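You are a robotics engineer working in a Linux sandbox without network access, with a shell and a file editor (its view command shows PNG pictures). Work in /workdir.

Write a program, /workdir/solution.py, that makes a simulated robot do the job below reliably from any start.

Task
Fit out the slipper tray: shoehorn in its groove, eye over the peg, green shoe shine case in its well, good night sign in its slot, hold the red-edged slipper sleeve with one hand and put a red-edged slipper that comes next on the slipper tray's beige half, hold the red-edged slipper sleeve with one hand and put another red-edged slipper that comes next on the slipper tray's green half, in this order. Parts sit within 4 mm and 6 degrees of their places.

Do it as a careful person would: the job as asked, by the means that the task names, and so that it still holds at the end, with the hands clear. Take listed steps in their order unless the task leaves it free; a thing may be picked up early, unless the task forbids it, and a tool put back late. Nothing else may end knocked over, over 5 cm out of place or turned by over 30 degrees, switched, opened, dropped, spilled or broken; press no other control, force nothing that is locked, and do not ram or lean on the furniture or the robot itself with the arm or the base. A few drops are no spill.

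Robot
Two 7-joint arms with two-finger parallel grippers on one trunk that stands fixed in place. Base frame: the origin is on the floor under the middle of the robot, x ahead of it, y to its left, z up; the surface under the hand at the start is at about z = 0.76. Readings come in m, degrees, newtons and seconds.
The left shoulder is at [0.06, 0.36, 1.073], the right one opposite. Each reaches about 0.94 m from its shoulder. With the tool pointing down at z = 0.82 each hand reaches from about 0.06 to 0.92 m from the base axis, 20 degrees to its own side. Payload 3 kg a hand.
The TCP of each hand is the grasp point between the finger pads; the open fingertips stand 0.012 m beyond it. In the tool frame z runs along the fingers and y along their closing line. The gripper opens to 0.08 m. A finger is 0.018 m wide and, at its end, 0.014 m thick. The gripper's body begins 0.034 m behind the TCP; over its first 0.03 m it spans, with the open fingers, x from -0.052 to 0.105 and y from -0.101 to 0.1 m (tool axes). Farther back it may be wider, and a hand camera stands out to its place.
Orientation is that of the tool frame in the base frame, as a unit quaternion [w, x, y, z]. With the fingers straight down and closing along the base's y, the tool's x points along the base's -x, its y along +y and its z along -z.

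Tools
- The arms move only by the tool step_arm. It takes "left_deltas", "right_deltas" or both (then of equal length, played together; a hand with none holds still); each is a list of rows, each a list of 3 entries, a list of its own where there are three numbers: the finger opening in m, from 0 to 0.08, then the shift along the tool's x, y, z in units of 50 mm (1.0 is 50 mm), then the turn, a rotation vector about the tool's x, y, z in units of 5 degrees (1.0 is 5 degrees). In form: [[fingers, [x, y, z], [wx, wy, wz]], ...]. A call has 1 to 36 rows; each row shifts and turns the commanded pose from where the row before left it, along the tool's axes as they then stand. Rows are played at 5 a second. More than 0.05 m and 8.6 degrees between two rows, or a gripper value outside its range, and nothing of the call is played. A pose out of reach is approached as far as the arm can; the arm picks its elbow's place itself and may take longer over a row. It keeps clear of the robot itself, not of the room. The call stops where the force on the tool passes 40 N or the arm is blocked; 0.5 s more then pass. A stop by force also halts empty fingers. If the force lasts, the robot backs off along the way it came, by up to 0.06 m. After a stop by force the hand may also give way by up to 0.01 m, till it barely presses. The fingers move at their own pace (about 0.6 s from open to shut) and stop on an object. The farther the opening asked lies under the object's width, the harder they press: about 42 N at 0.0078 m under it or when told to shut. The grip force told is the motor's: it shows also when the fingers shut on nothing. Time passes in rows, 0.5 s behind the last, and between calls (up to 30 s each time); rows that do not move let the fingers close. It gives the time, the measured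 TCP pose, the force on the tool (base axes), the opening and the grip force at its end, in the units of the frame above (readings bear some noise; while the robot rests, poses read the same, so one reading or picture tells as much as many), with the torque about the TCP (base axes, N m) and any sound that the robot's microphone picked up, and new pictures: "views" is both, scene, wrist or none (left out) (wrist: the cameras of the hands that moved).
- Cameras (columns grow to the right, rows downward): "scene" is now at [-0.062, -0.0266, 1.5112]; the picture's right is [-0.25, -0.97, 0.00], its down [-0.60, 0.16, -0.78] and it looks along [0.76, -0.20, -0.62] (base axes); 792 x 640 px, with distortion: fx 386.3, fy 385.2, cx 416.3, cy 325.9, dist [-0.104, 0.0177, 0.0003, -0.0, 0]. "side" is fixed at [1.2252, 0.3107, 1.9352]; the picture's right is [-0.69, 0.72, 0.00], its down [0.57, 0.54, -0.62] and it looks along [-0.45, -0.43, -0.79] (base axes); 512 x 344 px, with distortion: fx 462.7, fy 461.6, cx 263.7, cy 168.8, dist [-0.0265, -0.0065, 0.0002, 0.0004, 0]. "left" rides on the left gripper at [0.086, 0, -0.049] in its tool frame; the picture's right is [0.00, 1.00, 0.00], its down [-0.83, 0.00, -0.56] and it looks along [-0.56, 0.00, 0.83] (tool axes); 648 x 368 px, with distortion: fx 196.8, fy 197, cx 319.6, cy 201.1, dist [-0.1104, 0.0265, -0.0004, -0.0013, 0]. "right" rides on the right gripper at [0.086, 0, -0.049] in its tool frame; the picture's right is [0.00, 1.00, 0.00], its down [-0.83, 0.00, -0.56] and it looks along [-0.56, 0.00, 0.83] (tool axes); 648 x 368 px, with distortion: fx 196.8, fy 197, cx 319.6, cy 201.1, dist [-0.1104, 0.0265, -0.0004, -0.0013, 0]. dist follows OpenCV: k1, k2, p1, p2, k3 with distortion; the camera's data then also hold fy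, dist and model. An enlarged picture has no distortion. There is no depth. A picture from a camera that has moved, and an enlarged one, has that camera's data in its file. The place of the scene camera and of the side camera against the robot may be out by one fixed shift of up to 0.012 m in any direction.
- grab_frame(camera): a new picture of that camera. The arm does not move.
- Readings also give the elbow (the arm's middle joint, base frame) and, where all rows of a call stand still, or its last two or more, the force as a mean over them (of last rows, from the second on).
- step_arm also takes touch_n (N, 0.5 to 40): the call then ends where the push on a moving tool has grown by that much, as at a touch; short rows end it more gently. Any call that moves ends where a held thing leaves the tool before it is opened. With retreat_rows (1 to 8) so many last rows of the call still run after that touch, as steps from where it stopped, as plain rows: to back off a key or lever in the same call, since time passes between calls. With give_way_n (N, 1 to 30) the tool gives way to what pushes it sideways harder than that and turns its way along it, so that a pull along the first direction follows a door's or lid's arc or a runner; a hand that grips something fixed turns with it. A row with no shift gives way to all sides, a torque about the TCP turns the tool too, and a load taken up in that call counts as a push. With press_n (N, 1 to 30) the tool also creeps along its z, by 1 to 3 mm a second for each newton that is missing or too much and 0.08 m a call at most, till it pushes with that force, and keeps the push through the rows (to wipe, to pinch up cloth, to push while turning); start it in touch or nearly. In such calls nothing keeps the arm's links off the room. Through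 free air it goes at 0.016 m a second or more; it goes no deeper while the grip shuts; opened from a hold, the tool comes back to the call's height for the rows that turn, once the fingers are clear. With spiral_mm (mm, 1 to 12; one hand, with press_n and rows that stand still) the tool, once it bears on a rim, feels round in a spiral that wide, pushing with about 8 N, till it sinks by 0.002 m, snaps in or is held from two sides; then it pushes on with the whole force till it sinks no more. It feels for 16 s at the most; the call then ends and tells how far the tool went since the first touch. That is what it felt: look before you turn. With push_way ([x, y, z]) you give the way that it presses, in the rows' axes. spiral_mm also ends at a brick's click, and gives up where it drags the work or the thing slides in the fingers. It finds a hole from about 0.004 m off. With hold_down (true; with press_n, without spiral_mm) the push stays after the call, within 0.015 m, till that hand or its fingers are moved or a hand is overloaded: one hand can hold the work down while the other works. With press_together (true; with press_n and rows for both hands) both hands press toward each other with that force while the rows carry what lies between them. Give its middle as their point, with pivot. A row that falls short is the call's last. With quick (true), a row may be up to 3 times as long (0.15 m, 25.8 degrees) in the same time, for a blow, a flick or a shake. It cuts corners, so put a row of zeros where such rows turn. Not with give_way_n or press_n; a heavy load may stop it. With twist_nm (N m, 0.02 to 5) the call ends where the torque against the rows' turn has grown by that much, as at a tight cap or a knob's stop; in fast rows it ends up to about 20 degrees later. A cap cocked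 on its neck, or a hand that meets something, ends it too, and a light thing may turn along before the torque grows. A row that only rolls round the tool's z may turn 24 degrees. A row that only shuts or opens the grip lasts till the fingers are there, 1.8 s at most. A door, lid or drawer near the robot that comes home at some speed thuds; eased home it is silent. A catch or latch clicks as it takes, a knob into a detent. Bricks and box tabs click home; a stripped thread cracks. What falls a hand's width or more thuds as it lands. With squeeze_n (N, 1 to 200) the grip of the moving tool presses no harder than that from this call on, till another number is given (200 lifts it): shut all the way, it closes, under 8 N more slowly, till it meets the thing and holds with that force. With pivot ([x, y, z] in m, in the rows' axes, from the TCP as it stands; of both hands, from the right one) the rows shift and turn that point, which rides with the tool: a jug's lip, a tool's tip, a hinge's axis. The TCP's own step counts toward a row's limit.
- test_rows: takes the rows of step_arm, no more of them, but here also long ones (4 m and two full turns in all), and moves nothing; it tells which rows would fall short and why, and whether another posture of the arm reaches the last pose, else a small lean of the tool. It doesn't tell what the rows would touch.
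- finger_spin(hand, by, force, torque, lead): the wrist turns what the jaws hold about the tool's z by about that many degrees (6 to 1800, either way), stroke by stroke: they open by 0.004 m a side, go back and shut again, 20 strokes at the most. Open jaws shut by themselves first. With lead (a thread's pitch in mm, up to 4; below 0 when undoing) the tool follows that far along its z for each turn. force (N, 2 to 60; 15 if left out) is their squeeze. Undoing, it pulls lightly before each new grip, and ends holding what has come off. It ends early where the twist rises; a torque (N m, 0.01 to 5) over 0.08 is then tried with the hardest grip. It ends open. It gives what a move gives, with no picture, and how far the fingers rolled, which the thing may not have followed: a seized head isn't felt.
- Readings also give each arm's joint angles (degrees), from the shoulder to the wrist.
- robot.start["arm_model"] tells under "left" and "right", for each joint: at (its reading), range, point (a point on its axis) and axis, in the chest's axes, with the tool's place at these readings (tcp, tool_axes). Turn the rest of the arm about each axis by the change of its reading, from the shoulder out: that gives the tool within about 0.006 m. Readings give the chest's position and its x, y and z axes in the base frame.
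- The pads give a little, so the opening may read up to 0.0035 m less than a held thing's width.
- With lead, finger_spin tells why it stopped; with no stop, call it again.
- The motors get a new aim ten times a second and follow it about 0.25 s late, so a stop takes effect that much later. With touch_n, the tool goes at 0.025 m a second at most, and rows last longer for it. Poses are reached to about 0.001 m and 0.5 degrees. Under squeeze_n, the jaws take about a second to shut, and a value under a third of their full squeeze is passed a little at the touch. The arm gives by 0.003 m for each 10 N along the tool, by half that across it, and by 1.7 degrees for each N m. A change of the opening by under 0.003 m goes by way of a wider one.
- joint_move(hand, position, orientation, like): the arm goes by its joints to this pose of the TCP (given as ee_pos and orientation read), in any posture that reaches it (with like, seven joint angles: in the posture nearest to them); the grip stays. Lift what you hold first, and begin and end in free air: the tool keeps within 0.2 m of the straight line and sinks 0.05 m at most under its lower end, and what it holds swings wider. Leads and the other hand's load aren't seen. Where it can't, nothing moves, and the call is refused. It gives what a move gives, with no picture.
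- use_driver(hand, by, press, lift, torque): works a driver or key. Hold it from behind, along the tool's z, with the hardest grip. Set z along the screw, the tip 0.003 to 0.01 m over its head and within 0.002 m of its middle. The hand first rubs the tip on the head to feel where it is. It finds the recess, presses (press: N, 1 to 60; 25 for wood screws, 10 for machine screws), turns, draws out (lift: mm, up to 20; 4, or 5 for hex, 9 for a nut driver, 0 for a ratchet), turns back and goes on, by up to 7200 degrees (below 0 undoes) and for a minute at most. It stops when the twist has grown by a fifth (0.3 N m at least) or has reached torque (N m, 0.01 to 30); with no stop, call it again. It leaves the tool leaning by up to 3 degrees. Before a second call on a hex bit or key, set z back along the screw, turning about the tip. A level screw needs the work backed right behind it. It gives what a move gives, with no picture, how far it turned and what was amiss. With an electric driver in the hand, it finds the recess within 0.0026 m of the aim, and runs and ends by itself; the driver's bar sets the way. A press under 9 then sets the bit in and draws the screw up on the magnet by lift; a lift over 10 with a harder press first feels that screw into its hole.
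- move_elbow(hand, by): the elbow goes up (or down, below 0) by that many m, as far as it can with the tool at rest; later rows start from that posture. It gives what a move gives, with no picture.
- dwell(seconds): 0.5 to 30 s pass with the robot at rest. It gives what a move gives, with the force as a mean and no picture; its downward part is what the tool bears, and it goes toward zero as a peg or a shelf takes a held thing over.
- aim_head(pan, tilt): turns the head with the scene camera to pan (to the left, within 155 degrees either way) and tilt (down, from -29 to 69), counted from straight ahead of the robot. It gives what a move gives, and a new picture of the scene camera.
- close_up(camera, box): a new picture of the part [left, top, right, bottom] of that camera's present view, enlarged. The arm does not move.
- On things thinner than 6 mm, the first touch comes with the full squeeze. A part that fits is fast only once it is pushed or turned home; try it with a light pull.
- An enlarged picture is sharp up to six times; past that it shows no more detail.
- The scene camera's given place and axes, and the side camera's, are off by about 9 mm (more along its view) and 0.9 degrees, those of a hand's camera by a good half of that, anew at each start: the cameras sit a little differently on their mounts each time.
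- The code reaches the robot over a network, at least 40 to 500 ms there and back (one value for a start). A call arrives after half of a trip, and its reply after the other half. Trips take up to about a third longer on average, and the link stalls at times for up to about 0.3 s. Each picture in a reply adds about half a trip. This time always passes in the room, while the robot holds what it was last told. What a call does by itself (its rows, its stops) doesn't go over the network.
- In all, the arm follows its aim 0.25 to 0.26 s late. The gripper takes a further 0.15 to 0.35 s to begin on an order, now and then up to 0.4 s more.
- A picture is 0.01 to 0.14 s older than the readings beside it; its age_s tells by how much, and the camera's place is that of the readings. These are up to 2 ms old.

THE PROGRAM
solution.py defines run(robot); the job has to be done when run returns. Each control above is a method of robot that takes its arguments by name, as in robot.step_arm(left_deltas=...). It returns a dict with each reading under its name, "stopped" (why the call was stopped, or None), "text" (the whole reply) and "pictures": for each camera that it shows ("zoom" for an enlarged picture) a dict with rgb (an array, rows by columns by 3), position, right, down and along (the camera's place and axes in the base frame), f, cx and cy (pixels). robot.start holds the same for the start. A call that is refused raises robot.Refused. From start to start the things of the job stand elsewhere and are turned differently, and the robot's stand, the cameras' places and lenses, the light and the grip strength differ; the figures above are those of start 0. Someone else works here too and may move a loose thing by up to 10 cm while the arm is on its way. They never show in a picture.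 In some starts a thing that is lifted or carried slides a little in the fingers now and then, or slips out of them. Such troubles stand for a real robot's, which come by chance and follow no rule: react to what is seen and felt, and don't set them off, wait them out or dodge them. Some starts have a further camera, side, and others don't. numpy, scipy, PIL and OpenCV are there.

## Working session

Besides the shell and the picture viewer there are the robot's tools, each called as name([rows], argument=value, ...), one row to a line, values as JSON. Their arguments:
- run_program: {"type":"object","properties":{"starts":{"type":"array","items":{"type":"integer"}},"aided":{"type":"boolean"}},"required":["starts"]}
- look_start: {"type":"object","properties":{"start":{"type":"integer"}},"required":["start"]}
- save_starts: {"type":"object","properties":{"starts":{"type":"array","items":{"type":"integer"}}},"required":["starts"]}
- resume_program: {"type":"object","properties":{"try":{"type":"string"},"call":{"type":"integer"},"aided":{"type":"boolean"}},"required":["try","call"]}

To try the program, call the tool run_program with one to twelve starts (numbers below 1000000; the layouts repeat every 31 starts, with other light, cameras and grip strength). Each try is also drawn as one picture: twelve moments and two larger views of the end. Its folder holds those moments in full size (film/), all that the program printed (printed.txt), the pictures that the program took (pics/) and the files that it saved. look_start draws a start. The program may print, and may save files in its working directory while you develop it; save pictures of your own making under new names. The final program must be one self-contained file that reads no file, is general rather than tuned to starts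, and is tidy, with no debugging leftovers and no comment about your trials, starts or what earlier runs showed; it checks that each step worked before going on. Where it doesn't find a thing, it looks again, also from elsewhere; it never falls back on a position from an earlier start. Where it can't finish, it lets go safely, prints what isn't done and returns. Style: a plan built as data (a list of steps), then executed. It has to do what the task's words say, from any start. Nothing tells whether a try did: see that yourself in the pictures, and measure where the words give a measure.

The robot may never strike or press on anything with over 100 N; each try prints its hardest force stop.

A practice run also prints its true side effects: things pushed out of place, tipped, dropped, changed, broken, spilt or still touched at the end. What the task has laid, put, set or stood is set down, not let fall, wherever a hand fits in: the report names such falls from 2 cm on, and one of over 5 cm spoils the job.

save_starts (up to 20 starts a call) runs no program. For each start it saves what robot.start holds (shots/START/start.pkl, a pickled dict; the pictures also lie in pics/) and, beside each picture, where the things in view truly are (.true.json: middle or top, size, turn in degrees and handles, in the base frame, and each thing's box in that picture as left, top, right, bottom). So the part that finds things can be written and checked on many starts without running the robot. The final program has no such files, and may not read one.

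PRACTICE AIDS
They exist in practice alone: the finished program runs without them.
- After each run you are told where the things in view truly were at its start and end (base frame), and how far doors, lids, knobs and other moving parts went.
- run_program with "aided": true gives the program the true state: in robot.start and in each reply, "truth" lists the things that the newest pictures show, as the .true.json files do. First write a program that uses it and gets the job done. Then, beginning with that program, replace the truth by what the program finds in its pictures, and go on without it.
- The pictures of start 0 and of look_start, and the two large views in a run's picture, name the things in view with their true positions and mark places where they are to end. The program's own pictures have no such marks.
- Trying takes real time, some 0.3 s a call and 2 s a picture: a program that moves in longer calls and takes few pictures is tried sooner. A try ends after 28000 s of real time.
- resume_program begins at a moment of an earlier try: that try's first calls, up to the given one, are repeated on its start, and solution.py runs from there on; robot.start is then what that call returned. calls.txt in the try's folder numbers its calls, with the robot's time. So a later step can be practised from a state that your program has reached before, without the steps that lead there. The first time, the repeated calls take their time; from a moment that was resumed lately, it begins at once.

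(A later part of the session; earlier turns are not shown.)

```bash
cd /workdir; cat src/b_sight.py src/c_things.py
```

```text
# ---------------------------------------------------------------- edges

BRIGHTER = (0.33, 0.34, 0.33)
DARKER = (-0.6, -0.2, -0.2)
PALER = (0.0, 0.2, 0.8)
LESS_RED = (-0.6, 1.0, 0.0)
GREENER = (-1.6, 1.6, 0.0)
REDDER = (1.0, -1.0, 0.0)


def edge(points, outward, along=None, contrast=BRIGHTER, stripe=0.0, hides_wall=False):
    """Edge points as rows: place, way out, way along, the side from which it shows (zero for any),
    what the inner side has more of (in log RGB), and its half width if it is a stripe.
    With hides_wall it counts only while the wall under it is hidden."""
    along = np.cross((0, 0, 1), outward) if along is None else along
    shows_from = hides_wall * np.subtract((0, 0, 0.1), outward)
    return np.c_[np.hstack(np.broadcast_arrays(points, outward, along, shows_from)),
                 np.tile(np.r_[contrast, stripe], (len(points), 1))]


def line(start, end, outward, spacing=0.003, **kind):
    span = np.subtract(end, start)
    count = int(np.clip(norm(span) / spacing, 4, 40))
    return edge(np.linspace(start, end, count + 2)[1:-1], outward, span / norm(span), **kind)


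def arc(centre, radius, start=0, end=360, count=36, **kind):
    angles = np.radians(start + (np.arange(count) + 0.5) * (end - start) / count)
    outward = np.c_[np.cos(angles), np.sin(angles), 0 * angles]
    return edge(centre + radius * outward, outward, **kind)


def rectangle(x0, x1, y0, y1, z, corner=0.0, **kind):
    sides = [line((x0 + corner, y0, z), (x1 - corner, y0, z), (0, -1, 0), **kind),
             line((x0 + corner, y1, z), (x1 - corner, y1, z), (0, 1, 0), **kind),
             line((x0, y0 + corner, z), (x0, y1 - corner, z), (-1, 0, 0), **kind),
             line((x1, y0 + corner, z), (x1, y1 - corner, z), (1, 0, 0), **kind)]
    centres = [(x1 - corner, y1 - corner), (x0 + corner, y1 - corner), (x0 + corner, y0 + corner), (x1 - corner, y0 + corner)]
    bends = [arc((x, y, z), corner, 90 * k, 90 * k + 90, 5, **kind) for k, (x, y) in enumerate(centres) if corner]
    return np.vstack(sides + bends)


def mirrored(side):
    """A closed outline from its left side."""
    return np.vstack([side, side[::-1] * (1, -1)])


def curve(side, z, count, **kind):
    """Edge points along both sides of a smooth outline whose left side runs toward +x."""
    run = np.r_[0, np.cumsum(norm(np.diff(side, axis=0), axis=1))]
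    spline, stations = CubicSpline(run, side), np.linspace(0, run[-1], 2 * count + 1)[1::2]
    outward = spline(stations, 1)[:, ::-1] * (-1, 1)
    outward /= norm(outward, axis=1, keepdims=True)
    return edge(np.c_[mirrored(spline(stations)), np.full(2 * count, z)], np.c_[mirrored(outward), np.zeros(2 * count)], **kind)


def hollow(edges):
    """The same edges round an opening."""
    return np.c_[edges[:, :3], -edges[:, 3:6], edges[:, 6:]]


def on_wall(edges):
    """The same outline as the lower edge of a band on the walls."""
    return np.c_[edges[:, :3], np.tile((0, 0, -1), (len(edges), 1)), edges[:, 6:9], edges[:, 3:6] - (0, 0, 0.15), edges[:, 12:]]


def moved(edges, pose):
    return np.c_[carry(pose, edges[:, :3]), (edges[:, 3:12].reshape(-1, 3) @ pose[:3, :3].T).reshape(-1, 9), edges[:, 12:]]


def box(x, y, z):
    return np.array(list(product(x, y, z)), float)


def hand_boxes(opening):
    """Lowest and highest corners, in the tool's axes, of fingertips, finger shanks, body and camera."""
    inner = opening / 2
    return np.array([[(-0.0095, inner, -0.008), (0.0095, inner + 0.015, TIP)],
                     [(-0.0095, -inner - 0.015, -0.008), (0.0095, -inner, TIP)],
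                     [(-0.012, inner, -0.034), (0.012, inner + 0.028, -0.008)],
                     [(-0.012, -inner - 0.028, -0.034), (0.012, -inner, -0.008)],
                     [(-0.052, -0.102, -0.13), (0.034, 0.102, -0.034)],
                     [(0.034, -0.04, -0.09), (0.106, 0.04, -0.034)]])


def gap(boxes, pose, points):
    """The least distance from the boxes, standing at pose, to the points."""
    local = carry(inv(pose), points)
    outside = np.maximum(boxes[:, None, 0] - local, local - boxes[:, None, 1])
    return (norm(np.maximum(outside, 0), axis=-1) + np.minimum(outside.max(-1), 0)).min()


def lowest(boxes, pose):
    return min(carry(pose, box(*corners.T))[:, 2].min() for corners in boxes)


# ---------------------------------------------------------------- pictures

class View:
    """A picture of the hand camera. mount is the camera's true pose in the frame of its given one,
    and offset the fixed shift of its given places against the readings of the hand."""

    def __init__(self, picture, hand, mount, offset):
        self.picture, self.hand, self.mount = picture, hand, mount
        self.given = frame(picture["position"] - offset)
        axes = np.array([picture["right"], picture["down"], picture["along"]], float).T
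        self.given[:3, :3] = Rotation.from_matrix(axes).as_matrix()
        blur = 0.7 if "dist" in picture else 1.1
        self.tones = np.log(cv2.GaussianBlur(picture["rgb"].astype(np.float32), (0, 0), blur) + 4)
        self.clear = np.ones(self.tones.shape[:2], np.uint8)
        self.hide(carry(hand, box((-0.05, 0.034), (-0.102, 0.102), (-0.036, -0.032))))

    @property
    def camera(self):
        return self.given @ self.mount

    def pixels(self, points):
        local = carry(inv(self.camera), points)
        depth = np.maximum(local[..., 2], 0.25 * norm(local, axis=-1))
        x, y = local[..., 0] / depth, local[..., 1] / depth
        k1, k2, p1, p2, _ = self.picture.get("dist", np.zeros(5))
        square = x * x + y * y
        gain = 1 + k1 * square + k2 * square ** 2
        x, y = (x * gain + 2 * p1 * x * y + p2 * (square + 2 * x * x),
                y * gain + 2 * p2 * x * y + p1 * (square + 2 * y * y))
        f = self.picture["f"]
        return np.stack([f * x + self.picture["cx"], self.picture.get("fy", f) * y + self.picture["cy"]], -1) - 0.5

    def hide(self, corners):
        """Leave out what the body with these corners covers."""
        cv2.fillConvexPoly(self.clear, cv2.convexHull(self.pixels(corners).round().astype(np.int32)), 0)

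    def hide_fingers(self, opening):
        for low, high in hand_boxes(opening)[:4]:
            self.hide(carry(self.hand, box(*zip(low - 0.002, high + 0.002))))

    def sample(self, pixels):
        """Log RGB at a grid of pixels, and where that is worth anything."""
        grid = np.clip(pixels, -99, 9999).astype(np.float32)
        return (cv2.remap(self.tones, grid, None, cv2.INTER_CUBIC, borderMode=cv2.BORDER_REPLICATE),
                cv2.remap(self.clear, grid, None, cv2.INTER_NEAREST) > 0)

    def edges(self, edges, pose, reach):
        """Look across each edge point for the real edge. Gives the points in sight, where the edge is,
        the way across it, the pixels in a metre, and whether an edge was there."""
        points, outward, along, shows_from = np.hsplit(moved(edges, pose)[:, :12], 4)
        contrast, stripe = edges[:, None, 12:15], edges[:, 15]
        middle = self.pixels(points)
        along = self.pixels(points + 1e-4 * along) - middle
        along /= norm(along, axis=1, keepdims=True) + 1e-12
        across = along[:, ::-1] * (1, -1)
        scale = ((self.pixels(points + 1e-4 * outward) - middle) * across).sum(1) / 1e-4
        across, scale = across * np.sign(scale)[:, None], abs(scale) + 1e-9
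        window = np.maximum(reach * scale, 1.6)
        offsets = window[:, None] * np.linspace(-1, 1, 41)
        flank = np.maximum(stripe * 2 * scale, np.where(stripe, 1.8, 0.9))[:, None]

        def profile(shift):
            line_of_sight = middle[:, None] + across[:, None] * (offsets + shift)[..., None]
            tones, clear = zip(*(self.sample(line_of_sight + k * along[:, None]) for k in (-1.5, 0, 1.5)))
            return (np.mean(tones, 0) * contrast).sum(-1), np.all(clear, (0, 2))

        (inside, clear_in), (centre, _), (outside, clear_out) = profile(-flank), profile(0), profile(flank)
        brightest = np.maximum(inside, outside)
        step = np.exp(inside - brightest.max(1, keepdims=True)) - np.exp(outside - brightest.max(1, keepdims=True))
        strength = np.where(stripe[:, None], centre - (inside + outside) / 2 - 0.3 * abs(inside - outside), step)
        best = (strength * (1 - 0.4 * np.linspace(-1, 1, 41) ** 2)).argmax(1)
        peak = np.clip(best, 1, 39)
        rows = np.arange(len(edges))
        before, top, after = (strength[rows, peak + k] for k in (-1, 0, 1))
        fine = np.clip(0.5 * (before - after) / np.minimum(before - 2 * top + after, -1e-9), -2, 2)
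        spot = middle + across * (offsets[rows, peak] + fine * window / 20)[:, None]
        seen = clear_in & clear_out & (scale > 60) & (((self.camera[:3, 3] - points) * shows_from).sum(1) >= 0)
        return edges[seen, :3], spot[seen], across[seen], scale[seen], ((best == peak) & (top > 0.025))[seen]

    def misses(self, sighting, pose, tolerance=0.00012):
        """How far the edges of a sighting lie from those of the thing at pose, in their own uncertainties."""
        points, spots, across, scale, found = sighting
        miss = ((self.pixels(carry(pose, points)) - spots) * across).sum(1) / np.hypot(0.25, tolerance * scale)
        return np.where(found, miss, 9.0)


def tamed(misses, limit):
    """Misses whose squares add up to a Cauchy loss, so that stray edges count for little."""
    return np.sign(misses) * limit * np.sqrt(np.log1p((misses / limit) ** 2))


FLAT = (0.02, 0.02, 0.0001, 0.001, 0.001, 0.2)
ON_TABLE = (0.01, 0.01, 0.0002, 0.0005, 0.0005, 0.05)
LEANING = (0.005, 0.005, 0.0002, 0.001, 0.05, 0.1)
FREE = (0.02, 0.02, 0.003, 0.03, 0.05, 0.2)
BETWEEN_PADS = (0.003, 0.0001, 0.003, 0.003, 0.05, 0.003)


def fit(views, edges, pose, reaches, slack=FLAT, tolerance=0.00012):
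    """Move pose, within slack, till the edges lie on those in the pictures.
    Gives the pose and the share of the edges in sight that agree with it."""
    change = np.zeros(6)
    for reach in reaches:
        sightings = [view.edges(edges, pose @ twist(change * slack), reach) for view in views]

        def misses(trial):
            return np.concatenate([v.misses(s, pose @ twist(trial * slack), tolerance) for v, s in zip(views, sightings)])

        limit = max(1.2, 0.12 * reach / tolerance)
        change = least_squares(lambda c: np.r_[0.5 * tamed(misses(c), limit), c], change, max_nfev=25).x
    agree = abs(misses(change)) < 2.5
    return pose @ twist(change * slack), agree.mean() if len(agree) >= 16 else 0.0


# ---------------------------------------------------------------- finding things by colour and outline

# Middle and spread of log(green / red) and log(green / blue).
COLOURS = {"wood": (-0.27, 0.55, 0.16, 0.17), "beige": (-0.15, 0.35, 0.13, 0.12),
           "green": (0.19, 0.25, 0.22, 0.16), "pale": (-0.08, 0.08, 0.17, 0.12)}


def likeness(tones, colour):
    red, blue, red_spread, blue_spread = COLOURS[colour]
    square = (((tones[..., 1] - tones[..., 0] - red) / red_spread) ** 2
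              + ((tones[..., 1] - tones[..., 2] - blue) / blue_spread) ** 2)
    return 1 / (1 + square ** 2)


def distinct(peaks, distance, angle):
    """Of (score, pose) pairs that lie close together the best one only, in the order of their scores."""
    places = []
    for score, pose in sorted(peaks, key=lambda peak: -peak[0])[:60]:
        if all(np.any(np.greater(apart(pose, other), (distance, angle))) for _, other in places):
            places.append((score, pose))
    return places


def search(view, patches, floor, area, cell, turns, leave_out=()):
    """Slide coloured polygons, each at its height over the floor, across a plan of the area (x0, x1, y0, y1).
    Gives distinct places as (score, pose), the best first."""
    x, y = np.meshgrid(np.arange(*area[:2], cell), np.arange(*area[2:], cell))
    wanted = np.ones(x.shape, np.uint8)
    for corners in leave_out:
        cv2.fillConvexPoly(wanted, cv2.convexHull(((corners[:, :2] - area[::2]) / cell).round().astype(np.int32)), 0)
    plans = []
    for colour, level, _ in patches:
        tones, clear = view.sample(view.pixels(np.stack([x, y, 0 * x + floor + level], -1)))
        plans.append(np.where(clear & (wanted > 0), likeness(tones, colour), 0.25).astype(np.float32))
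    half = int(max(norm(polygon, axis=1).max() for *_, polygon in patches) / cell) + 8
    peaks = []
    for turn in turns:
        score = np.zeros(x.shape, np.float32)
        for plan, (*_, polygon) in zip(plans, patches):
            inside = np.zeros((2 * half + 1,) * 2, np.uint8)
            corners = (polygon @ frame(yaw=turn)[:2, :2].T / cell + half) * 16
            cv2.fillPoly(inside, [corners.round().astype(np.int32)], 1, shift=4)
            border = cv2.dilate(inside, np.ones((11, 11))) - cv2.dilate(inside, np.ones((3, 3)))
            score += cv2.filter2D(plan, -1, inside / inside.sum() - border / border.sum(), borderType=cv2.BORDER_REPLICATE)
        for _ in range(3):
            row, column = np.unravel_index(score.argmax(), score.shape)
            peaks.append((score[row, column] / len(patches), frame((x[row, column], y[row, column], floor), turn)))
            cv2.circle(score, (int(column), int(row)), half // 2, 0, -1)
    return distinct(peaks, 0.4 * half * cell, 30)


def scan(view, edges, pose, span, turns=(0,), cell=0.002):
    """Slide and turn the edges within span (x, y) of pose. Gives distinct poses at which they stand out, the best first."""
    shifts = box(*(np.arange(-half, half + cell / 2, cell) for half in span), (0,)) @ pose[:3, :3].T
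    peaks = []
    for turn in turns:
        turned = pose @ frame(yaw=turn)
        points, outward, _, shows_from, contrast, stripe = np.hsplit(moved(edges, turned), (3, 6, 9, 12, 15))
        inside, centre, outside = (view.sample(view.pixels(shifts[:, None] + points + side * outward))
                                   for side in (-0.0025, 0, 0.0025))
        seen = inside[1] & outside[1] & (((view.camera[:3, 3] - points) * shows_from).sum(1) >= 0)
        inside, centre, outside = ((tones * contrast).sum(-1) for tones, _ in (inside, centre, outside))
        step = np.where(stripe.T, centre - np.maximum(inside, outside), inside - outside)
        score = (seen * np.tanh(step / 0.1)).sum(1)
        for _ in range(2):
            peaks.append((score.max(), shifted(turned, *shifts[score.argmax()])))
            score[norm(shifts - shifts[score.argmax()], axis=1) < 0.008] = -np.inf
    return [pose for _, pose in distinct(peaks, 0.008, 12)]


def redness(view, points):
    tones, _ = view.sample(view.pixels(points)[None])
    return tones[0] @ REDDER


def oblong(x0, x1, y0, y1):
    return np.array([(x0, y0), (x1, y0), (x1, y1), (x0, y1)], float)


# ---------------------------------------------------------------- the things

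@dataclass(eq=False)
class Thing:
    """Looks and bulk of a thing, in its own frame, whose origin lies on its underside."""
    name: str
    patches: list
    turns: range
    edges: np.ndarray
    solids: list
    least_match: float
    stands_on: float = 0.0
    cell: float = 0.002
    tolerance: float = 0.00012

    def points(self, pose):
        """Points all over the thing's bulk."""
        grids = [[np.linspace(a, b, int((b - a) / 0.012) + 2) for a, b in solid] for solid in self.solids]
        return carry(pose, np.vstack([box(*grid) for grid in grids]))

    @property
    def boxes(self):
        return np.array(self.solids).transpose(0, 2, 1)

    @property
    def height(self):
        return self.boxes[:, 1, 2].max()

    @property
    def top(self):
        return frame((0, 0, self.height))

    @property
    def middle(self):
        return frame(self.boxes.mean((0, 1)))

    def corners(self, pose):
        return [carry(pose, box(*solid)) for solid in self.solids]


@dataclass(eq=False)
class Part(Thing):
    """A thing with a seat in the tray. A grip is a tool pose in the part's frame and the width that it spans.
    The part first meets the tray at the height entry, and leaves its seat in view when held that far aside."""
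    seat: np.ndarray = None
    entry: float = 0.0
    rim: float = 0.0
    aside: float = 0.0
    grips: tuple = ()
    spare_grips: tuple = ()
    two_way: bool = False
    leans: tuple = (0,)
    near_edges: np.ndarray = None
    held_edges: np.ndarray = None


MAT, BAR, BLOCK, PEG = 0.0055, 0.0199, 0.0169, 0.0297
RINGS = np.vstack([arc((x, 0, 0.0058), 0.024, stripe=0.001) for x in (-0.066, 0.066)])
TRAY = Thing(
    "slipper tray", [("green", MAT, oblong(-0.131, 0, -0.152, 0.152)), ("beige", MAT, oblong(0, 0.131, -0.152, 0.152))],
    range(0, 360, 4),
    np.vstack([RINGS,
               line((-0.1345, 0.152, BAR), (0.1345, 0.152, BAR), (0, -1, 0), contrast=(0, -1, 0), hides_wall=True),
               line((-0.1345, 0.2038, BAR), (0.1345, 0.2038, BAR), (0, 1, 0), contrast=(-1, 1, 0.3)),
               line((-0.1305, -0.15, 0.0057), (-0.1305, 0.15, 0.0057), (-1, 0, 0), hides_wall=True),
               line((0.1308, -0.15, 0.0057), (0.1308, 0.15, 0.0057), (1, 0, 0), hides_wall=True),
               line((-0.13, -0.1518, 0.0057), (0.13, -0.1518, 0.0057), (0, -1, 0), hides_wall=True),
               hollow(rectangle(-0.1243, -0.0613, 0.1596, 0.1963, BAR)),
               hollow(rectangle(-0.0463, 0.1223, 0.1588, 0.1972, BAR)),
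               hollow(rectangle(0.1406, 0.1476, -0.036, 0.036, BLOCK))]),
    [((-0.136, 0.136), (-0.157, 0.152), (0, 0.009)), ((-0.135, 0.135), (0.152, 0.204), (0, BAR))], 0.9, cell=0.004)

# The shoehorn's origin is under its eye, with the blade toward -x.
HORN_SIDE = np.array([(0.013, 0.011), (-0.07, 0.011), (-0.1, 0.0165), (-0.128, 0.017), (-0.14, 0.008)])
HORN_EDGES = np.vstack([line((-0.0697, y, 0.0155), (0.013, y, 0.0155), (0, np.sign(y), 0), hides_wall=True) for y in (-0.011, 0.011)]
                       + [line((0.013, -0.011, 0.0155), (0.013, 0.011, 0.0155), (1, 0, 0), 0.0015, hides_wall=True),
                          hollow(arc((0, 0, 0.0155), 0.0042, count=24))])
HORN = Part(
    "shoehorn", [("wood", 0.013, mirrored(HORN_SIDE))], range(0, 360, 5), HORN_EDGES,
    [((-0.07, 0.013), (-0.011, 0.011), (0, 0.016)), ((-0.14, -0.07), (-0.0175, 0.0175), (0, 0.016))], 1.4,
    seat=frame((0.104, 0.1779, 0.012)), entry=PEG, rim=BAR, near_edges=HORN_EDGES, held_edges=HORN_EDGES,
    grips=[(tool((x, 0, 0.0195), 180, 25), 0.022) for x in (-0.054, -0.042)],
    spare_grips=[(tool((x, 0, 0.017 + 0.00025 * abs(roll)), yaw, 0, roll), 0.022)
                 for roll in (0, 8, -8) for x in (-0.056, -0.04) for yaw in (0, 180)])

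CASE_EMBLEM = arc((0, 0, 0.026), 0.00725, stripe=0.00045)
CASE_TOP = rectangle(-0.0296, 0.0296, -0.0163, 0.0163, 0.0238, 0.01, contrast=GREENER, hides_wall=True)
CASE_SEAM = on_wall(rectangle(-0.03, 0.03, -0.0166, 0.0166, 0.0118, 0.01, contrast=DARKER))
CASE_FOOT = on_wall(rectangle(-0.0299, 0.0299, -0.017, 0.017, 0.0001, 0.01))
CASE = Part(
    "shoe shine case", [("green", 0.024, oblong(-0.029, 0.029, -0.016, 0.016))], range(0, 180, 6),
    np.vstack([CASE_EMBLEM, CASE_TOP]), [((-0.03, 0.03), (-0.017, 0.017), (0, 0.026))], 0.7,
    seat=frame((-0.0928, 0.1779, 0.012)), entry=BAR, rim=BAR, aside=0.04, two_way=True,
    near_edges=np.vstack([CASE_EMBLEM, CASE_TOP, CASE_SEAM]), held_edges=np.vstack([CASE_EMBLEM, CASE_SEAM, CASE_FOOT]),
    grips=[(tool((0, 0, 0.0228 + 0.00012 * tilt), yaw, tilt), width) for tilt in (12, 24, 0)
           for yaw, width in ((180, 0.034), (0, 0.034), (90, 0.06), (-90, 0.06))])

# The sign's faces look along x, and the camera is on the +x side when it is gripped. It may lean in its slot.
SIGN_FACE = np.vstack([moved(arc((0, 0, 0), 0.0068, stripe=0.0004, contrast=DARKER), frame((0.0025, 0, 0.0431), tilt=90)),
                       line((-0.0023, -0.035, 0.055), (-0.0023, 0.035, 0.055), (-1, 0, 0), contrast=PALER)]
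                      + [line((0.002, y, 0.014), (0.002, y, 0.053), (0, np.sign(y), 0), contrast=PALER) for y in (-0.035, 0.035)])
SIGN = Part(
    "good night sign", [("wood", 0.012, oblong(-0.018, 0.018, -0.042, 0.042)),
                        ("pale", 0.06, oblong(-0.002, 0.002, -0.034, 0.034))], range(0, 180, 4),
    np.vstack([rectangle(-0.0025, 0.0025, -0.035, 0.035, 0.055, spacing=0.002),
               rectangle(-0.018, 0.018, -0.042, 0.042, 0.0102, hides_wall=True)]),
    [((-0.0025, 0.0025), (-0.035, 0.035), (0, 0.055))], 1.08, stands_on=0.0048,
    seat=frame((0.1441, 0, 0.005)), entry=BLOCK, rim=BLOCK, aside=0.012, two_way=True, leans=(0, -5, 5, -10, 10),
    near_edges=SIGN_FACE,
    held_edges=np.vstack([SIGN_FACE, line((0.0025, -0.035, 0.0004), (0.0025, 0.035, 0.0004), (0, 0, -1), 0.002, contrast=PALER)]),
    grips=[(tool((0, 0, 0.04), 180, 40), 0.07)])

PARTS = [HORN, CASE, SIGN]
HOLDER = Thing(
    "sign holder", SIGN.patches[:1], SIGN.turns, rectangle(-0.018, 0.018, -0.042, 0.042, 0.015, hides_wall=True),
    [((-0.018, 0.018), (-0.042, 0.042), (0, 0.015))], 1.1)

# The middle of a slipper's red edging, from the heel to the toe.
SLIPPER_SIDE = np.array([(0, 0), (0.0048, 0.018), (0.0155, 0.0315), (0.04, 0.0402), (0.095, 0.044), (0.155, 0.0526),
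                         (0.21, 0.056), (0.25, 0.0465), (0.272, 0.026), (0.2805, 0)])
HEEL_IN_SLEEVE = 0.0345

# A slipper's origin is where its heel is gripped, and x runs toward the toe.
SOLE, SLIPPER_LENGTH = 0.0065, 0.272
INSOLE_SIDE = np.array([(-0.0087, 0), (-0.0058, 0.0145), (0, 0.0239), (0.01, 0.0322), (0.02, 0.0361), (0.04, 0.0377),
                        (0.06, 0.0388), (0.085, 0.041), (0.11, 0.0443)])
HEEL = curve(INSOLE_SIDE[:7], SOLE, 18, contrast=LESS_RED)
INSOLE = curve(INSOLE_SIDE, SOLE, 36, contrast=LESS_RED)
BEIGE_SLIPPER, GREEN_SLIPPER = SLIPPERS = [Part(
    f"slipper for the {half} half", [("pale", SOLE, mirrored(SLIPPER_SIDE) - (0.012, 0))], range(0, 360, 5), INSOLE,
    [((-0.016, 0.1), (-0.048, 0.048), (0, 0.008)), ((0.1, 0.25), (-0.06, 0.06), (0, 0.016)),
     ((0.25, 0.272), (-0.04, 0.04), (0, 0.014))], 1.2, cell=0.004,
    tolerance=0.0006, seat=frame((x, -0.134, MAT), 90)) for half, x in (("beige", 0.0655), ("green", -0.0655))]

# The sleeve's origin is at its mouth, and x runs into it. The edging that shows through tells it from other sleeves.
SLEEVE = Thing(
    "slipper sleeve", [("pale", 0.008, oblong(0, 0.322, -0.071, 0.071))], range(0, 360, 5),
    np.vstack([line((0, -0.065, 0.006), (0, 0.065, 0.006), (-1, 0, 0), 0.005, contrast=LESS_RED),
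               curve(SLIPPER_SIDE + (HEEL_IN_SLEEVE, 0), 0.011, 40, contrast=REDDER, stripe=0.003)]
              + [line((0.005, y, 0.004), (0.26, y, 0.004), (0, np.sign(y), 0), 0.016, contrast=LESS_RED)
                 for y in (-0.072, 0.072)]),
    [((0, 0.322), (-0.073, 0.073), (0, 0.023))], 1.45, cell=0.004, tolerance=0.0008)
SLEEVE_END = np.vstack([line((0.322, -0.06, 0.004), (0.322, 0.06, 0.004), (1, 0, 0), 0.005, contrast=LESS_RED)]
                       + [line((0.1, y, 0.004), (0.31, y, 0.004), (0, np.sign(y), 0), 0.01, contrast=LESS_RED)
                          for y in (-0.07, 0.07)])
```

```bash
cd /workdir; cat src/d_job.py
```

```text
# ---------------------------------------------------------------- looking and moving about

DESK = (0.36, 1.06, -0.66, 0.55)
SURVEYS = [((0.68, -0.2), 0, 22), ((0.62, -0.42), 0, 25), ((0.62, 0.05), 25, 15), ((0.6, -0.15), 90, 25),
           ((0.6, 0.15), -90, 42), ((0.85, -0.25), 0, 0)]
LEFT_REST, RIGHT_REST = tool((0.5, 0.47, 1.08)), tool((0.52, -0.36, 1.02), 90)
HALF_TURN = frame(yaw=180)


class Desk:
    """What the robot knows of the desk, and how it looks and moves there."""

    def __init__(self, robot):
        readings = dict(robot.start)
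        self.robot = robot
        self.left, self.right = Arm(robot, "left", readings), Arm(robot, "right", readings)
        self.mount, self.offset = np.eye(4), np.zeros(3)
        self.table = 0.76
        self.places, self.in_tray = {}, set()
        self.held, self.in_hand, self.target = None, None, None

    def look(self, points=None):
        """The right hand's picture, and an enlarged one round points."""
        def view(picture):
            seen = View(picture, self.right.pose, self.mount, self.offset)
            if not self.held:
                seen.hide_fingers(self.right.width)
            return seen

        views = [view(self.robot.grab_frame(camera="right")["pictures"]["right"])]
        if points is not None:
            size = np.array(views[0].clear.shape[::-1])
            pixels = np.clip(views[0].pixels(points), 0, size)
            half = size * np.clip((np.ptp(pixels, axis=0) / size).max() / 2 + 0.025, 1 / 12, 0.4)
            middle = np.clip((pixels.min(0) + pixels.max(0)) / 2, half, size - half)
            frame_box = np.r_[middle - half, middle + half].astype(int).tolist()
            views.append(view(self.robot.close_up(camera="right", box=frame_box)["pictures"]["zoom"]))
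        return views

    def spot(self, view, thing):
        """The thing's pose if the picture shows it, else None."""
        alike = SLIPPERS + [SLEEVE] if thing in SLIPPERS else (TRAY, HORN) if thing in (CASE, SIGN) else ()
        others = [corners for other in alike if other in self.places for corners in other.corners(self.places[other])]
        best, best_match = None, thing.least_match
        for score, pose in search(view, thing.patches, self.table, DESK, thing.cell, thing.turns, others)[:6]:
            if score > 0.25:
                pose, share = fit([view], thing.edges, shifted(pose, z=thing.stands_on), (0.008, 0.004, 0.002),
                                  tolerance=max(thing.tolerance, 0.0003))
                if score + share > best_match:
                    best, best_match = pose, score + share
        return best

    def remember(self, thing, pose):
        """What lies in the tray moves with it, and the holder stands under the sign till that is taken."""
        if thing is TRAY:
            pose = frame((*pose[:2, 3], self.table), heading(pose))
            for content in self.in_tray:
                self.places[content] = pose @ inv(self.places[TRAY]) @ self.places[content]
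        if thing is SIGN and SIGN not in self.in_tray:
            self.places[HOLDER] = frame((*pose[:2, 3], self.table), heading(pose))
        self.places[thing] = pose

    def note(self, view, *things):
        """Remember the things that the picture shows. Gives the others."""
        missing = []
        for thing in things:
            pose = self.spot(view, thing)
            if pose is None:
                missing.append(thing)
            else:
                self.in_tray.discard(thing)
                self.remember(thing, pose)
        return missing

    def survey(self, *things):
        """Look over the desk from one place after another till all the things have been seen."""
        for (x, y), yaw, tilt in SURVEYS:
            goal = self.in_reach(looking((x, y, self.table), 0.38, yaw, tilt))
            if self.left.holds and not self.right.can(*self.way(self.right.aim, goal)):
                continue
            self.travel(goal)
            view = self.look()[0]
            things = self.note(view, *things)
            if not things:
                return view
        raise Setback(f"the {things[0].name} is nowhere to be seen")

    def in_reach(self, pose, spare=0.02):
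        """The pose, drawn toward the right shoulder till the arm gets there with reach to spare."""
        for _ in range(200):
            if self.right.spare_reach(pose) >= spare:
                break
            pose = shifted(pose, *(0.003 * (SHOULDERS["right"] - pose[:3, 3])[:2]))
        return pose

    def obstacles(self, *but, over=-1.0):
        """Points all over the known things, as far as they are more than over above the desk."""
        points = [thing.points(pose) for thing, pose in self.places.items() if thing not in but]
        return np.vstack([np.zeros((1, 3))] + [some[some[:, 2] > self.table + over] for some in points])

    def way(self, start, goal):
        """Up, across and down, as low as keeps the right hand and its load well over everything."""
        boxes, points = hand_boxes(self.right.opening), self.obstacles(self.held, over=0.024)

        def clear(pose):
            if lowest(boxes, pose) < self.table + 0.048 or gap(boxes, pose, points) < 0.012:
                return False
            return not self.held or (lowest(self.held.boxes, pose @ self.in_hand) > self.table + 0.036
                                     and gap(self.held.boxes, pose @ self.in_hand, points) > 0.012)

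        for height in self.table + np.arange(0.06, 0.2, 0.01):
            ends = [at_height(pose, max(height, pose[2, 3])) for pose in (start, goal)]
            spare = min(0.015, *map(self.right.spare_reach, ends))
            if all(clear(self.in_reach(pose, spare)) for pose in between(*ends, pace=0.02)):
                break
        up = [ends[0]] if height > start[2, 3] else []
        down = [goal] if height > goal[2, 3] else []
        return up + [self.in_reach(pose, spare) for pose in between(*ends, pace=0.9 * ROW_SHIFT)] + down

    def travel(self, goal, **options):
        self.right.move(*self.way(self.right.aim, goal), **options)


# ---------------------------------------------------------------- the tray and its parts

CALIBRATION_VIEWS = [(0, 0, 0.24), (90, 10, 0.25), (135, 42, 0.22), (180, 26, 0.2)]
CLOSING_IN = (0.005, 0.003, 0.0015, 0.001)
PART_SQUEEZE = 35
STAGE = frame((-0.066, -0.07, MAT), -90)
FAR_REACHES = [HORN.seat @ HORN.grips[0][0], SIGN.seat @ SIGN.grips[0][0], BEIGE_SLIPPER.seat @ tool((0, 0, TIP), roll=-1.5)]


def set_aside(pose, distance):
    """The tool pose, shifted level and away from its camera."""
    return shifted(pose, *(-distance * pose[:2, 0] / norm(pose[:2, 0])))


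def best_of(fits, enough):
    """The first of the (pose, share) fits whose share is enough, else the best."""
    best = None, -1.0
    for pose, share in fits:
        if share > enough:
            return pose, share
        best = max(best, (pose, share), key=lambda result: result[1])
    return best


class Fitter(Desk):
    """Seats the shoehorn, the case and the sign."""

    def calibrate(self):
        """Find the tray, and learn from its emblems how the hand camera really sits."""
        self.left.move(LEFT_REST)
        views = [self.survey(TRAY)]
        tray = self.places[TRAY]
        for yaw, tilt, distance in CALIBRATION_VIEWS:
            self.travel(self.in_reach(looking(carry(tray, (-0.015, 0, 0)), distance, yaw, tilt)), rest=1)
            views += self.look()
        sightings = {}
        for view in views:
            pose = self.spot(view, TRAY)
            if pose is not None and apart(pose, tray)[0] < 0.035:
                pose, _ = fit([view], RINGS, pose, (0.009, 0.005, 0.002), (0.02, 0.02, 0.01, 0.02, 0.02, 0.1))
                sightings[view] = view.edges(RINGS, pose, 0.0015)
        if len(sightings) < 4:
            raise Setback("the tray's emblems were not seen from enough sides")
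        slack = np.array([0.01, 0.01, 0.01, 0.02, 0.02, 0.02, 0.05, 0.05, 0.02, 0.001, 0.001, 0.2])

        def misses(change):
            for view in sightings:
                view.mount = twist((change * slack)[:6])
            pose = tray @ twist((change * slack)[6:])
            return np.concatenate([view.misses(seen, pose)[seen[4]] for view, seen in sightings.items()])

        change = least_squares(lambda c: np.r_[misses(c), c], np.zeros(12), loss="soft_l1").x
        if np.percentile(abs(misses(change)), 85) > 2.5:
            raise Setback("the pictures of the tray do not agree")
        offset = np.median([(view.given - view.hand @ CAMERA_IN_TOOL)[:3, 3] for view in views], axis=0)
        self.mount, self.offset = twist((change * slack)[:6]), self.offset + offset
        tray = shifted(tray @ twist((change * slack)[6:]), *-offset)
        self.table = tray[2, 3]
        self.remember(TRAY, tray)
        views[0].mount, views[0].given = self.mount, shifted(views[0].given, *-offset)
        self.note(views[0], *PARTS, SLEEVE)

    def find_things(self):
        missing = [thing for thing in PARTS + [SLEEVE] if thing not in self.places]
        if missing:
            self.survey(*missing)

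    def check_tray(self, views):
        """Measure the tray anew; if it is not near where it was, find it again. True if it had stayed."""
        for view, (thing, pose) in product(views, self.places.items()):
            for corners in thing.corners(pose) if thing is not TRAY else ():
                view.hide(corners)

        def fits(known):
            yield fit(views, TRAY.edges, known, CLOSING_IN[2:], ON_TABLE)
            for guess in [known] + scan(views[0], TRAY.edges, known, (0.03, 0.03), (-3, 0, 3))[:3]:
                yield fit(views, TRAY.edges, guess, (0.004, 0.002, 0.001), ON_TABLE)

        pose, share = best_of(fits(self.places[TRAY]), 0.75)
        if share < 0.62:
            self.survey(TRAY)
        else:
            self.remember(TRAY, pose)
        return share >= 0.62

    def shortfall(self):
        """How far the tray has to come toward the robot for the hand to reach its far side."""
        for distance in np.arange(0, 0.2, 0.001):
            tray = shifted(self.places[TRAY], x=-distance)
            if all(self.right.spare_reach(tray @ pose) > 0.009 for pose in FAR_REACHES):
                break
        return distance

    def shove(self):
        """Reckon where the drawn tray has pushed what lay in its path. Gives those parts."""
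        pushed = set()
        for part in set(PARTS) & set(self.places) - self.in_tray:
            foot = HOLDER if part is SIGN else part
            while gap(TRAY.boxes, self.places[TRAY], foot.points(shifted(self.places[foot], z=0.001))) < 0:
                self.remember(part, shifted(self.places[part], x=-0.002))
                pushed.add(part)
        return pushed

    def draw_tray(self):
        """Draw the tray nearer with the fingertips on its mat, no farther than is needed."""
        arm, pushed = self.right, set()
        for force in (8, 10, 12, 12, 12, 12):
            if self.shortfall() < 0.005:
                break
            spot = self.places[TRAY] @ tool((-0.035, 0.033, MAT + TIP + 0.002), 180, 12)
            arm.opening = 0.0
            self.travel(shifted(spot, z=0.045))
            if not self.check_tray(self.look()):
                continue
            before, distance = self.places[TRAY], self.shortfall()
            arm.move(shifted(spot, z=0.005))
            arm.feel(0.008)
            arm.press(force, rest=3)
            arm.press(force, shifted(arm.pose, x=-distance - 0.001))
            arm.nudge(z=0.08)
            self.remember(TRAY, shifted(before, x=-distance))
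            self.check_tray(self.look())
            pushed |= self.shove()
        else:
            raise Setback("the tray does not come within reach")
        for part in pushed:
            self.locate(part)

    def choose_grip(self, part):
        """The grip that takes the part to its seat with room for the hand, else one that takes it to the mat,
        to be laid the right way round. Gives the part's pose, the grip, the width and where the part goes, or None."""
        arm, points = self.right, self.obstacles(part)
        poses = [self.places[part]] + [self.places[part] @ HALF_TURN] * part.two_way
        options = []
        for grips, target, extra in ((part.grips, part.seat, 0), (part.spare_grips, STAGE, 100)):
            for pose, (rank, (grip, width)) in product(poses, enumerate(grips)):
                start, end = pose @ grip, self.places[TRAY] @ target @ grip
                boxes = hand_boxes(min(width + 0.014, WIDE_OPEN))
                room = min([gap(boxes, shifted(start, z=z), points) for z in (0, 0.015, 0.03)]
                           + [gap(boxes[4:], end, points)])
                turning = abs(tool_angles(start)[0] - tool_angles(end)[0])
                spare = min(map(arm.spare_reach, (start, end, set_aside(shifted(end, z=0.03), part.aside))))
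                if spare > 0.002 and room > -0.002:
                    cost = extra + 0.3 * rank + turning / 90 + 300 * max(0, 0.008 - room) + 200 * (room < 0.002)
                    cost += 100 * max(0, 0.02 - spare)
                    options.append((cost, pose, grip, width, target))
        for _, pose, grip, width, target in sorted(options, key=lambda option: option[0])[:12]:
            start, end = pose @ grip, self.places[TRAY] @ target @ grip
            if arm.can(*self.way(arm.pose, start), shifted(start, z=0.05), shifted(end, z=0.04), end):
                return pose, grip, width, target
        return None

    def examine(self, views, part, expected):
        """The pose of a part that lies not far from the expected one in pictures from close by, else None."""
        def fits(guess):
            top = frame((guess @ part.top)[:3, 3], heading(guess))
            for lean in part.leans:
                yield fit(views, part.near_edges, top @ frame(tilt=lean) @ inv(part.top), CLOSING_IN,
                          LEANING if part is SIGN else FLAT)

        pose, share = best_of(fits(expected), 0.72)
        if share > 0.72:
            return pose
        guesses = scan(views[0], part.near_edges, expected, (0.04, 0.04), range(-24, 25, 6))[:3]
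        pose, share = best_of((result for guess in guesses for result in fits(guess)), 0.6)
        if share < 0.6:
            pose, share = best_of((fit(views, part.near_edges, guess, CLOSING_IN, FREE) for guess in [expected] + guesses), 0.72)
        return pose if share > 0.6 else None

    def locate(self, part):
        """Bring the open hand over the part and measure how it lies. Gives the grip and its width."""
        for _ in range(5):
            choice = self.choose_grip(part)
            if choice is None:
                self.survey(part, *(other for other in PARTS if other is not part and other not in self.in_tray))
                continue
            pose, grip, width, self.target = choice
            self.right.opening = min(width + 0.014, WIDE_OPEN)
            self.travel(shifted(pose @ grip, z=0.05))
            views = self.look(carry(pose, part.near_edges[:, :3]))
            seen = self.examine(views, part, pose)
            if seen is None:
                if self.note(views[0], part):
                    self.survey(part)
                continue
            self.remember(part, seen)
            if apart(seen @ grip, pose @ grip)[0] < 0.006 and abs(heading(inv(seen) @ pose)) < 5:
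                return grip, width
        raise Setback(f"there is no way to grip the {part.name}")

    def pick(self, part):
        """Grip the part and lift it."""
        arm = self.right
        grip, width = self.locate(part)
        seen = self.places[part]
        goal = seen @ grip
        above = min(0.04, seen[2, 3] + part.height + 0.003 - lowest(hand_boxes(arm.opening), goal))
        arm.move(shifted(goal, z=above))
        if arm.feel(above, force=5, pace=0.004) and arm.pose[2, 3] > goal[2, 3] + 0.002:
            raise Setback(f"the fingers met something on their way down to the {part.name}")
        arm.grip(0.0, rows=2, squeeze_n=PART_SQUEEZE)
        if abs(arm.width - width + 0.001) > 0.004:
            raise Setback(f"the fingers did not close on the {part.name}")
        loose = inv(arm.pose) @ seen
        self.held, self.in_hand = part, shifted(loose, y=-loose[1, 3])
        del self.places[part]
        self.in_tray.discard(part)
        arm.nudge(z=0.016, pace=0.008)

    def lose(self):
        """Reckon where the part that has left the fingers has come down: on the tray, in the holder or on the desk."""
        part, pose = self.held, self.right.pose @ self.in_hand
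        x, y, _ = (inv(self.places[TRAY]) @ pose @ part.middle)[:3, 3]
        floor = part.stands_on
        if abs(x) < 0.135 and -0.152 < y < 0.204:
            floor = MAT if y < 0.152 else BAR
            self.in_tray.add(part)
        self.places[part] = frame((*pose[:2, 3], self.table + floor), heading(pose))
        self.held = None

    def gauge(self):
        """Measure how the held part sits in the fingers, and where the tray is. True if the tray had stayed."""
        arm, part = self.right, self.held
        if not arm.holds:
            raise Setback(f"the {part.name} slipped out of the fingers")
        edges = moved(part.held_edges, self.in_hand)
        opening = carry(self.places[TRAY] @ part.seat, box(*part.solids[0][:2], (part.rim - part.seat[2, 3],)))
        views = self.look(np.vstack([carry(arm.pose, edges[:, :3]), opening]))
        pose, share = best_of((fit(views, edges, shifted(arm.pose, z=-slid), CLOSING_IN, BETWEEN_PADS)
                               for slid in np.arange(0, 0.026, 0.005)), 0.75)
        if share < 0.5:
            raise Setback(f"the {part.name} cannot be made out in the fingers")
        self.in_hand = inv(arm.pose) @ pose @ self.in_hand
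        for view, corners in product(views, part.corners(arm.pose @ self.in_hand)):
            view.hide(corners)
            view.hide_fingers(arm.width)
        return self.check_tray(views)

    def over_seat(self, height):
        """The tool pose that has the held part over its seat, its underside at that height in the tray."""
        return self.places[TRAY] @ at_height(self.held.seat, height) @ inv(self.in_hand)

    def let_go(self):
        arm, part = self.right, self.held
        self.places[part] = arm.pose @ self.in_hand
        self.in_tray.add(part)
        arm.grip(min(arm.width + 0.009, WIDE_OPEN), rows=2)
        self.held = None
        arm.nudge(z=0.04, pace=0.015)

    def shift_over(self, goal, **options):
        """A short move that goes sideways at the higher of its two heights."""
        height = max(goal[2, 3], self.right.aim[2, 3])
        self.right.move(at_height(self.right.aim, height), at_height(goal, height), goal, **options)

    def insert(self):
        """Bring the held part to its seat, line it up by sight and lower it in by touch."""
        arm, part = self.right, self.held
        for _ in range(8):
            hover = set_aside(self.over_seat(PEG + 0.009), part.aside)
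            if apart(arm.pose, hover)[0] > 0.06:
                self.travel(hover, rest=1)
            else:
                self.shift_over(hover, pace=0.012, rest=1)
            if not self.gauge():
                continue
            goal = self.over_seat(part.entry + 0.002)
            self.shift_over(goal, pace=0.01)
            arm.trim(goal)
            fingers_low = goal[2, 3] - lowest(hand_boxes(arm.width), goal) + self.table + part.rim + 0.0005
            home = max(self.over_seat(part.seat[2, 3] - 0.001)[2, 3], fingers_low)
            arm.feel(goal[2, 3] - home, pace=0.0015)
            if arm.pose[2, 3] < home + 0.0035:
                return self.let_go()
        raise Setback(f"the {part.name} does not go into its seat")

    def lay_down(self):
        arm = self.right
        self.travel(shifted(self.places[TRAY] @ STAGE @ inv(self.in_hand), z=0.012))
        arm.feel(0.013)
        self.let_go()

    def is_seated(self, part):
        """Look from where the hand is whether the part lies in its seat."""
        seat = self.places[TRAY] @ part.seat
        views = self.look(carry(seat, part.near_edges[:, :3]))
        pose, share = best_of((fit(views, part.near_edges, seat @ frame(tilt=lean), CLOSING_IN, FREE)
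                               for lean in part.leans), 0.72)
        self.places[part] = pose = pose if share > 0.6 else seat
        self.check_tray(views)
        self.places[part] = pose
        distance, angle = apart(self.places[TRAY] @ part.seat @ part.middle, pose @ part.middle)
        return share > 0.6 and distance < 0.0033 and angle < 5

    def fit_part(self, part):
        if not self.held:
            self.draw_tray()
            self.pick(part)
        if self.target is STAGE:
            self.lay_down()
            self.pick(part)
        if self.target is STAGE:
            raise Setback(f"the {part.name} cannot be taken the right way round")
        self.insert()
        if not self.is_seated(part):
            raise Setback(f"the {part.name} does not lie right in its seat")
```

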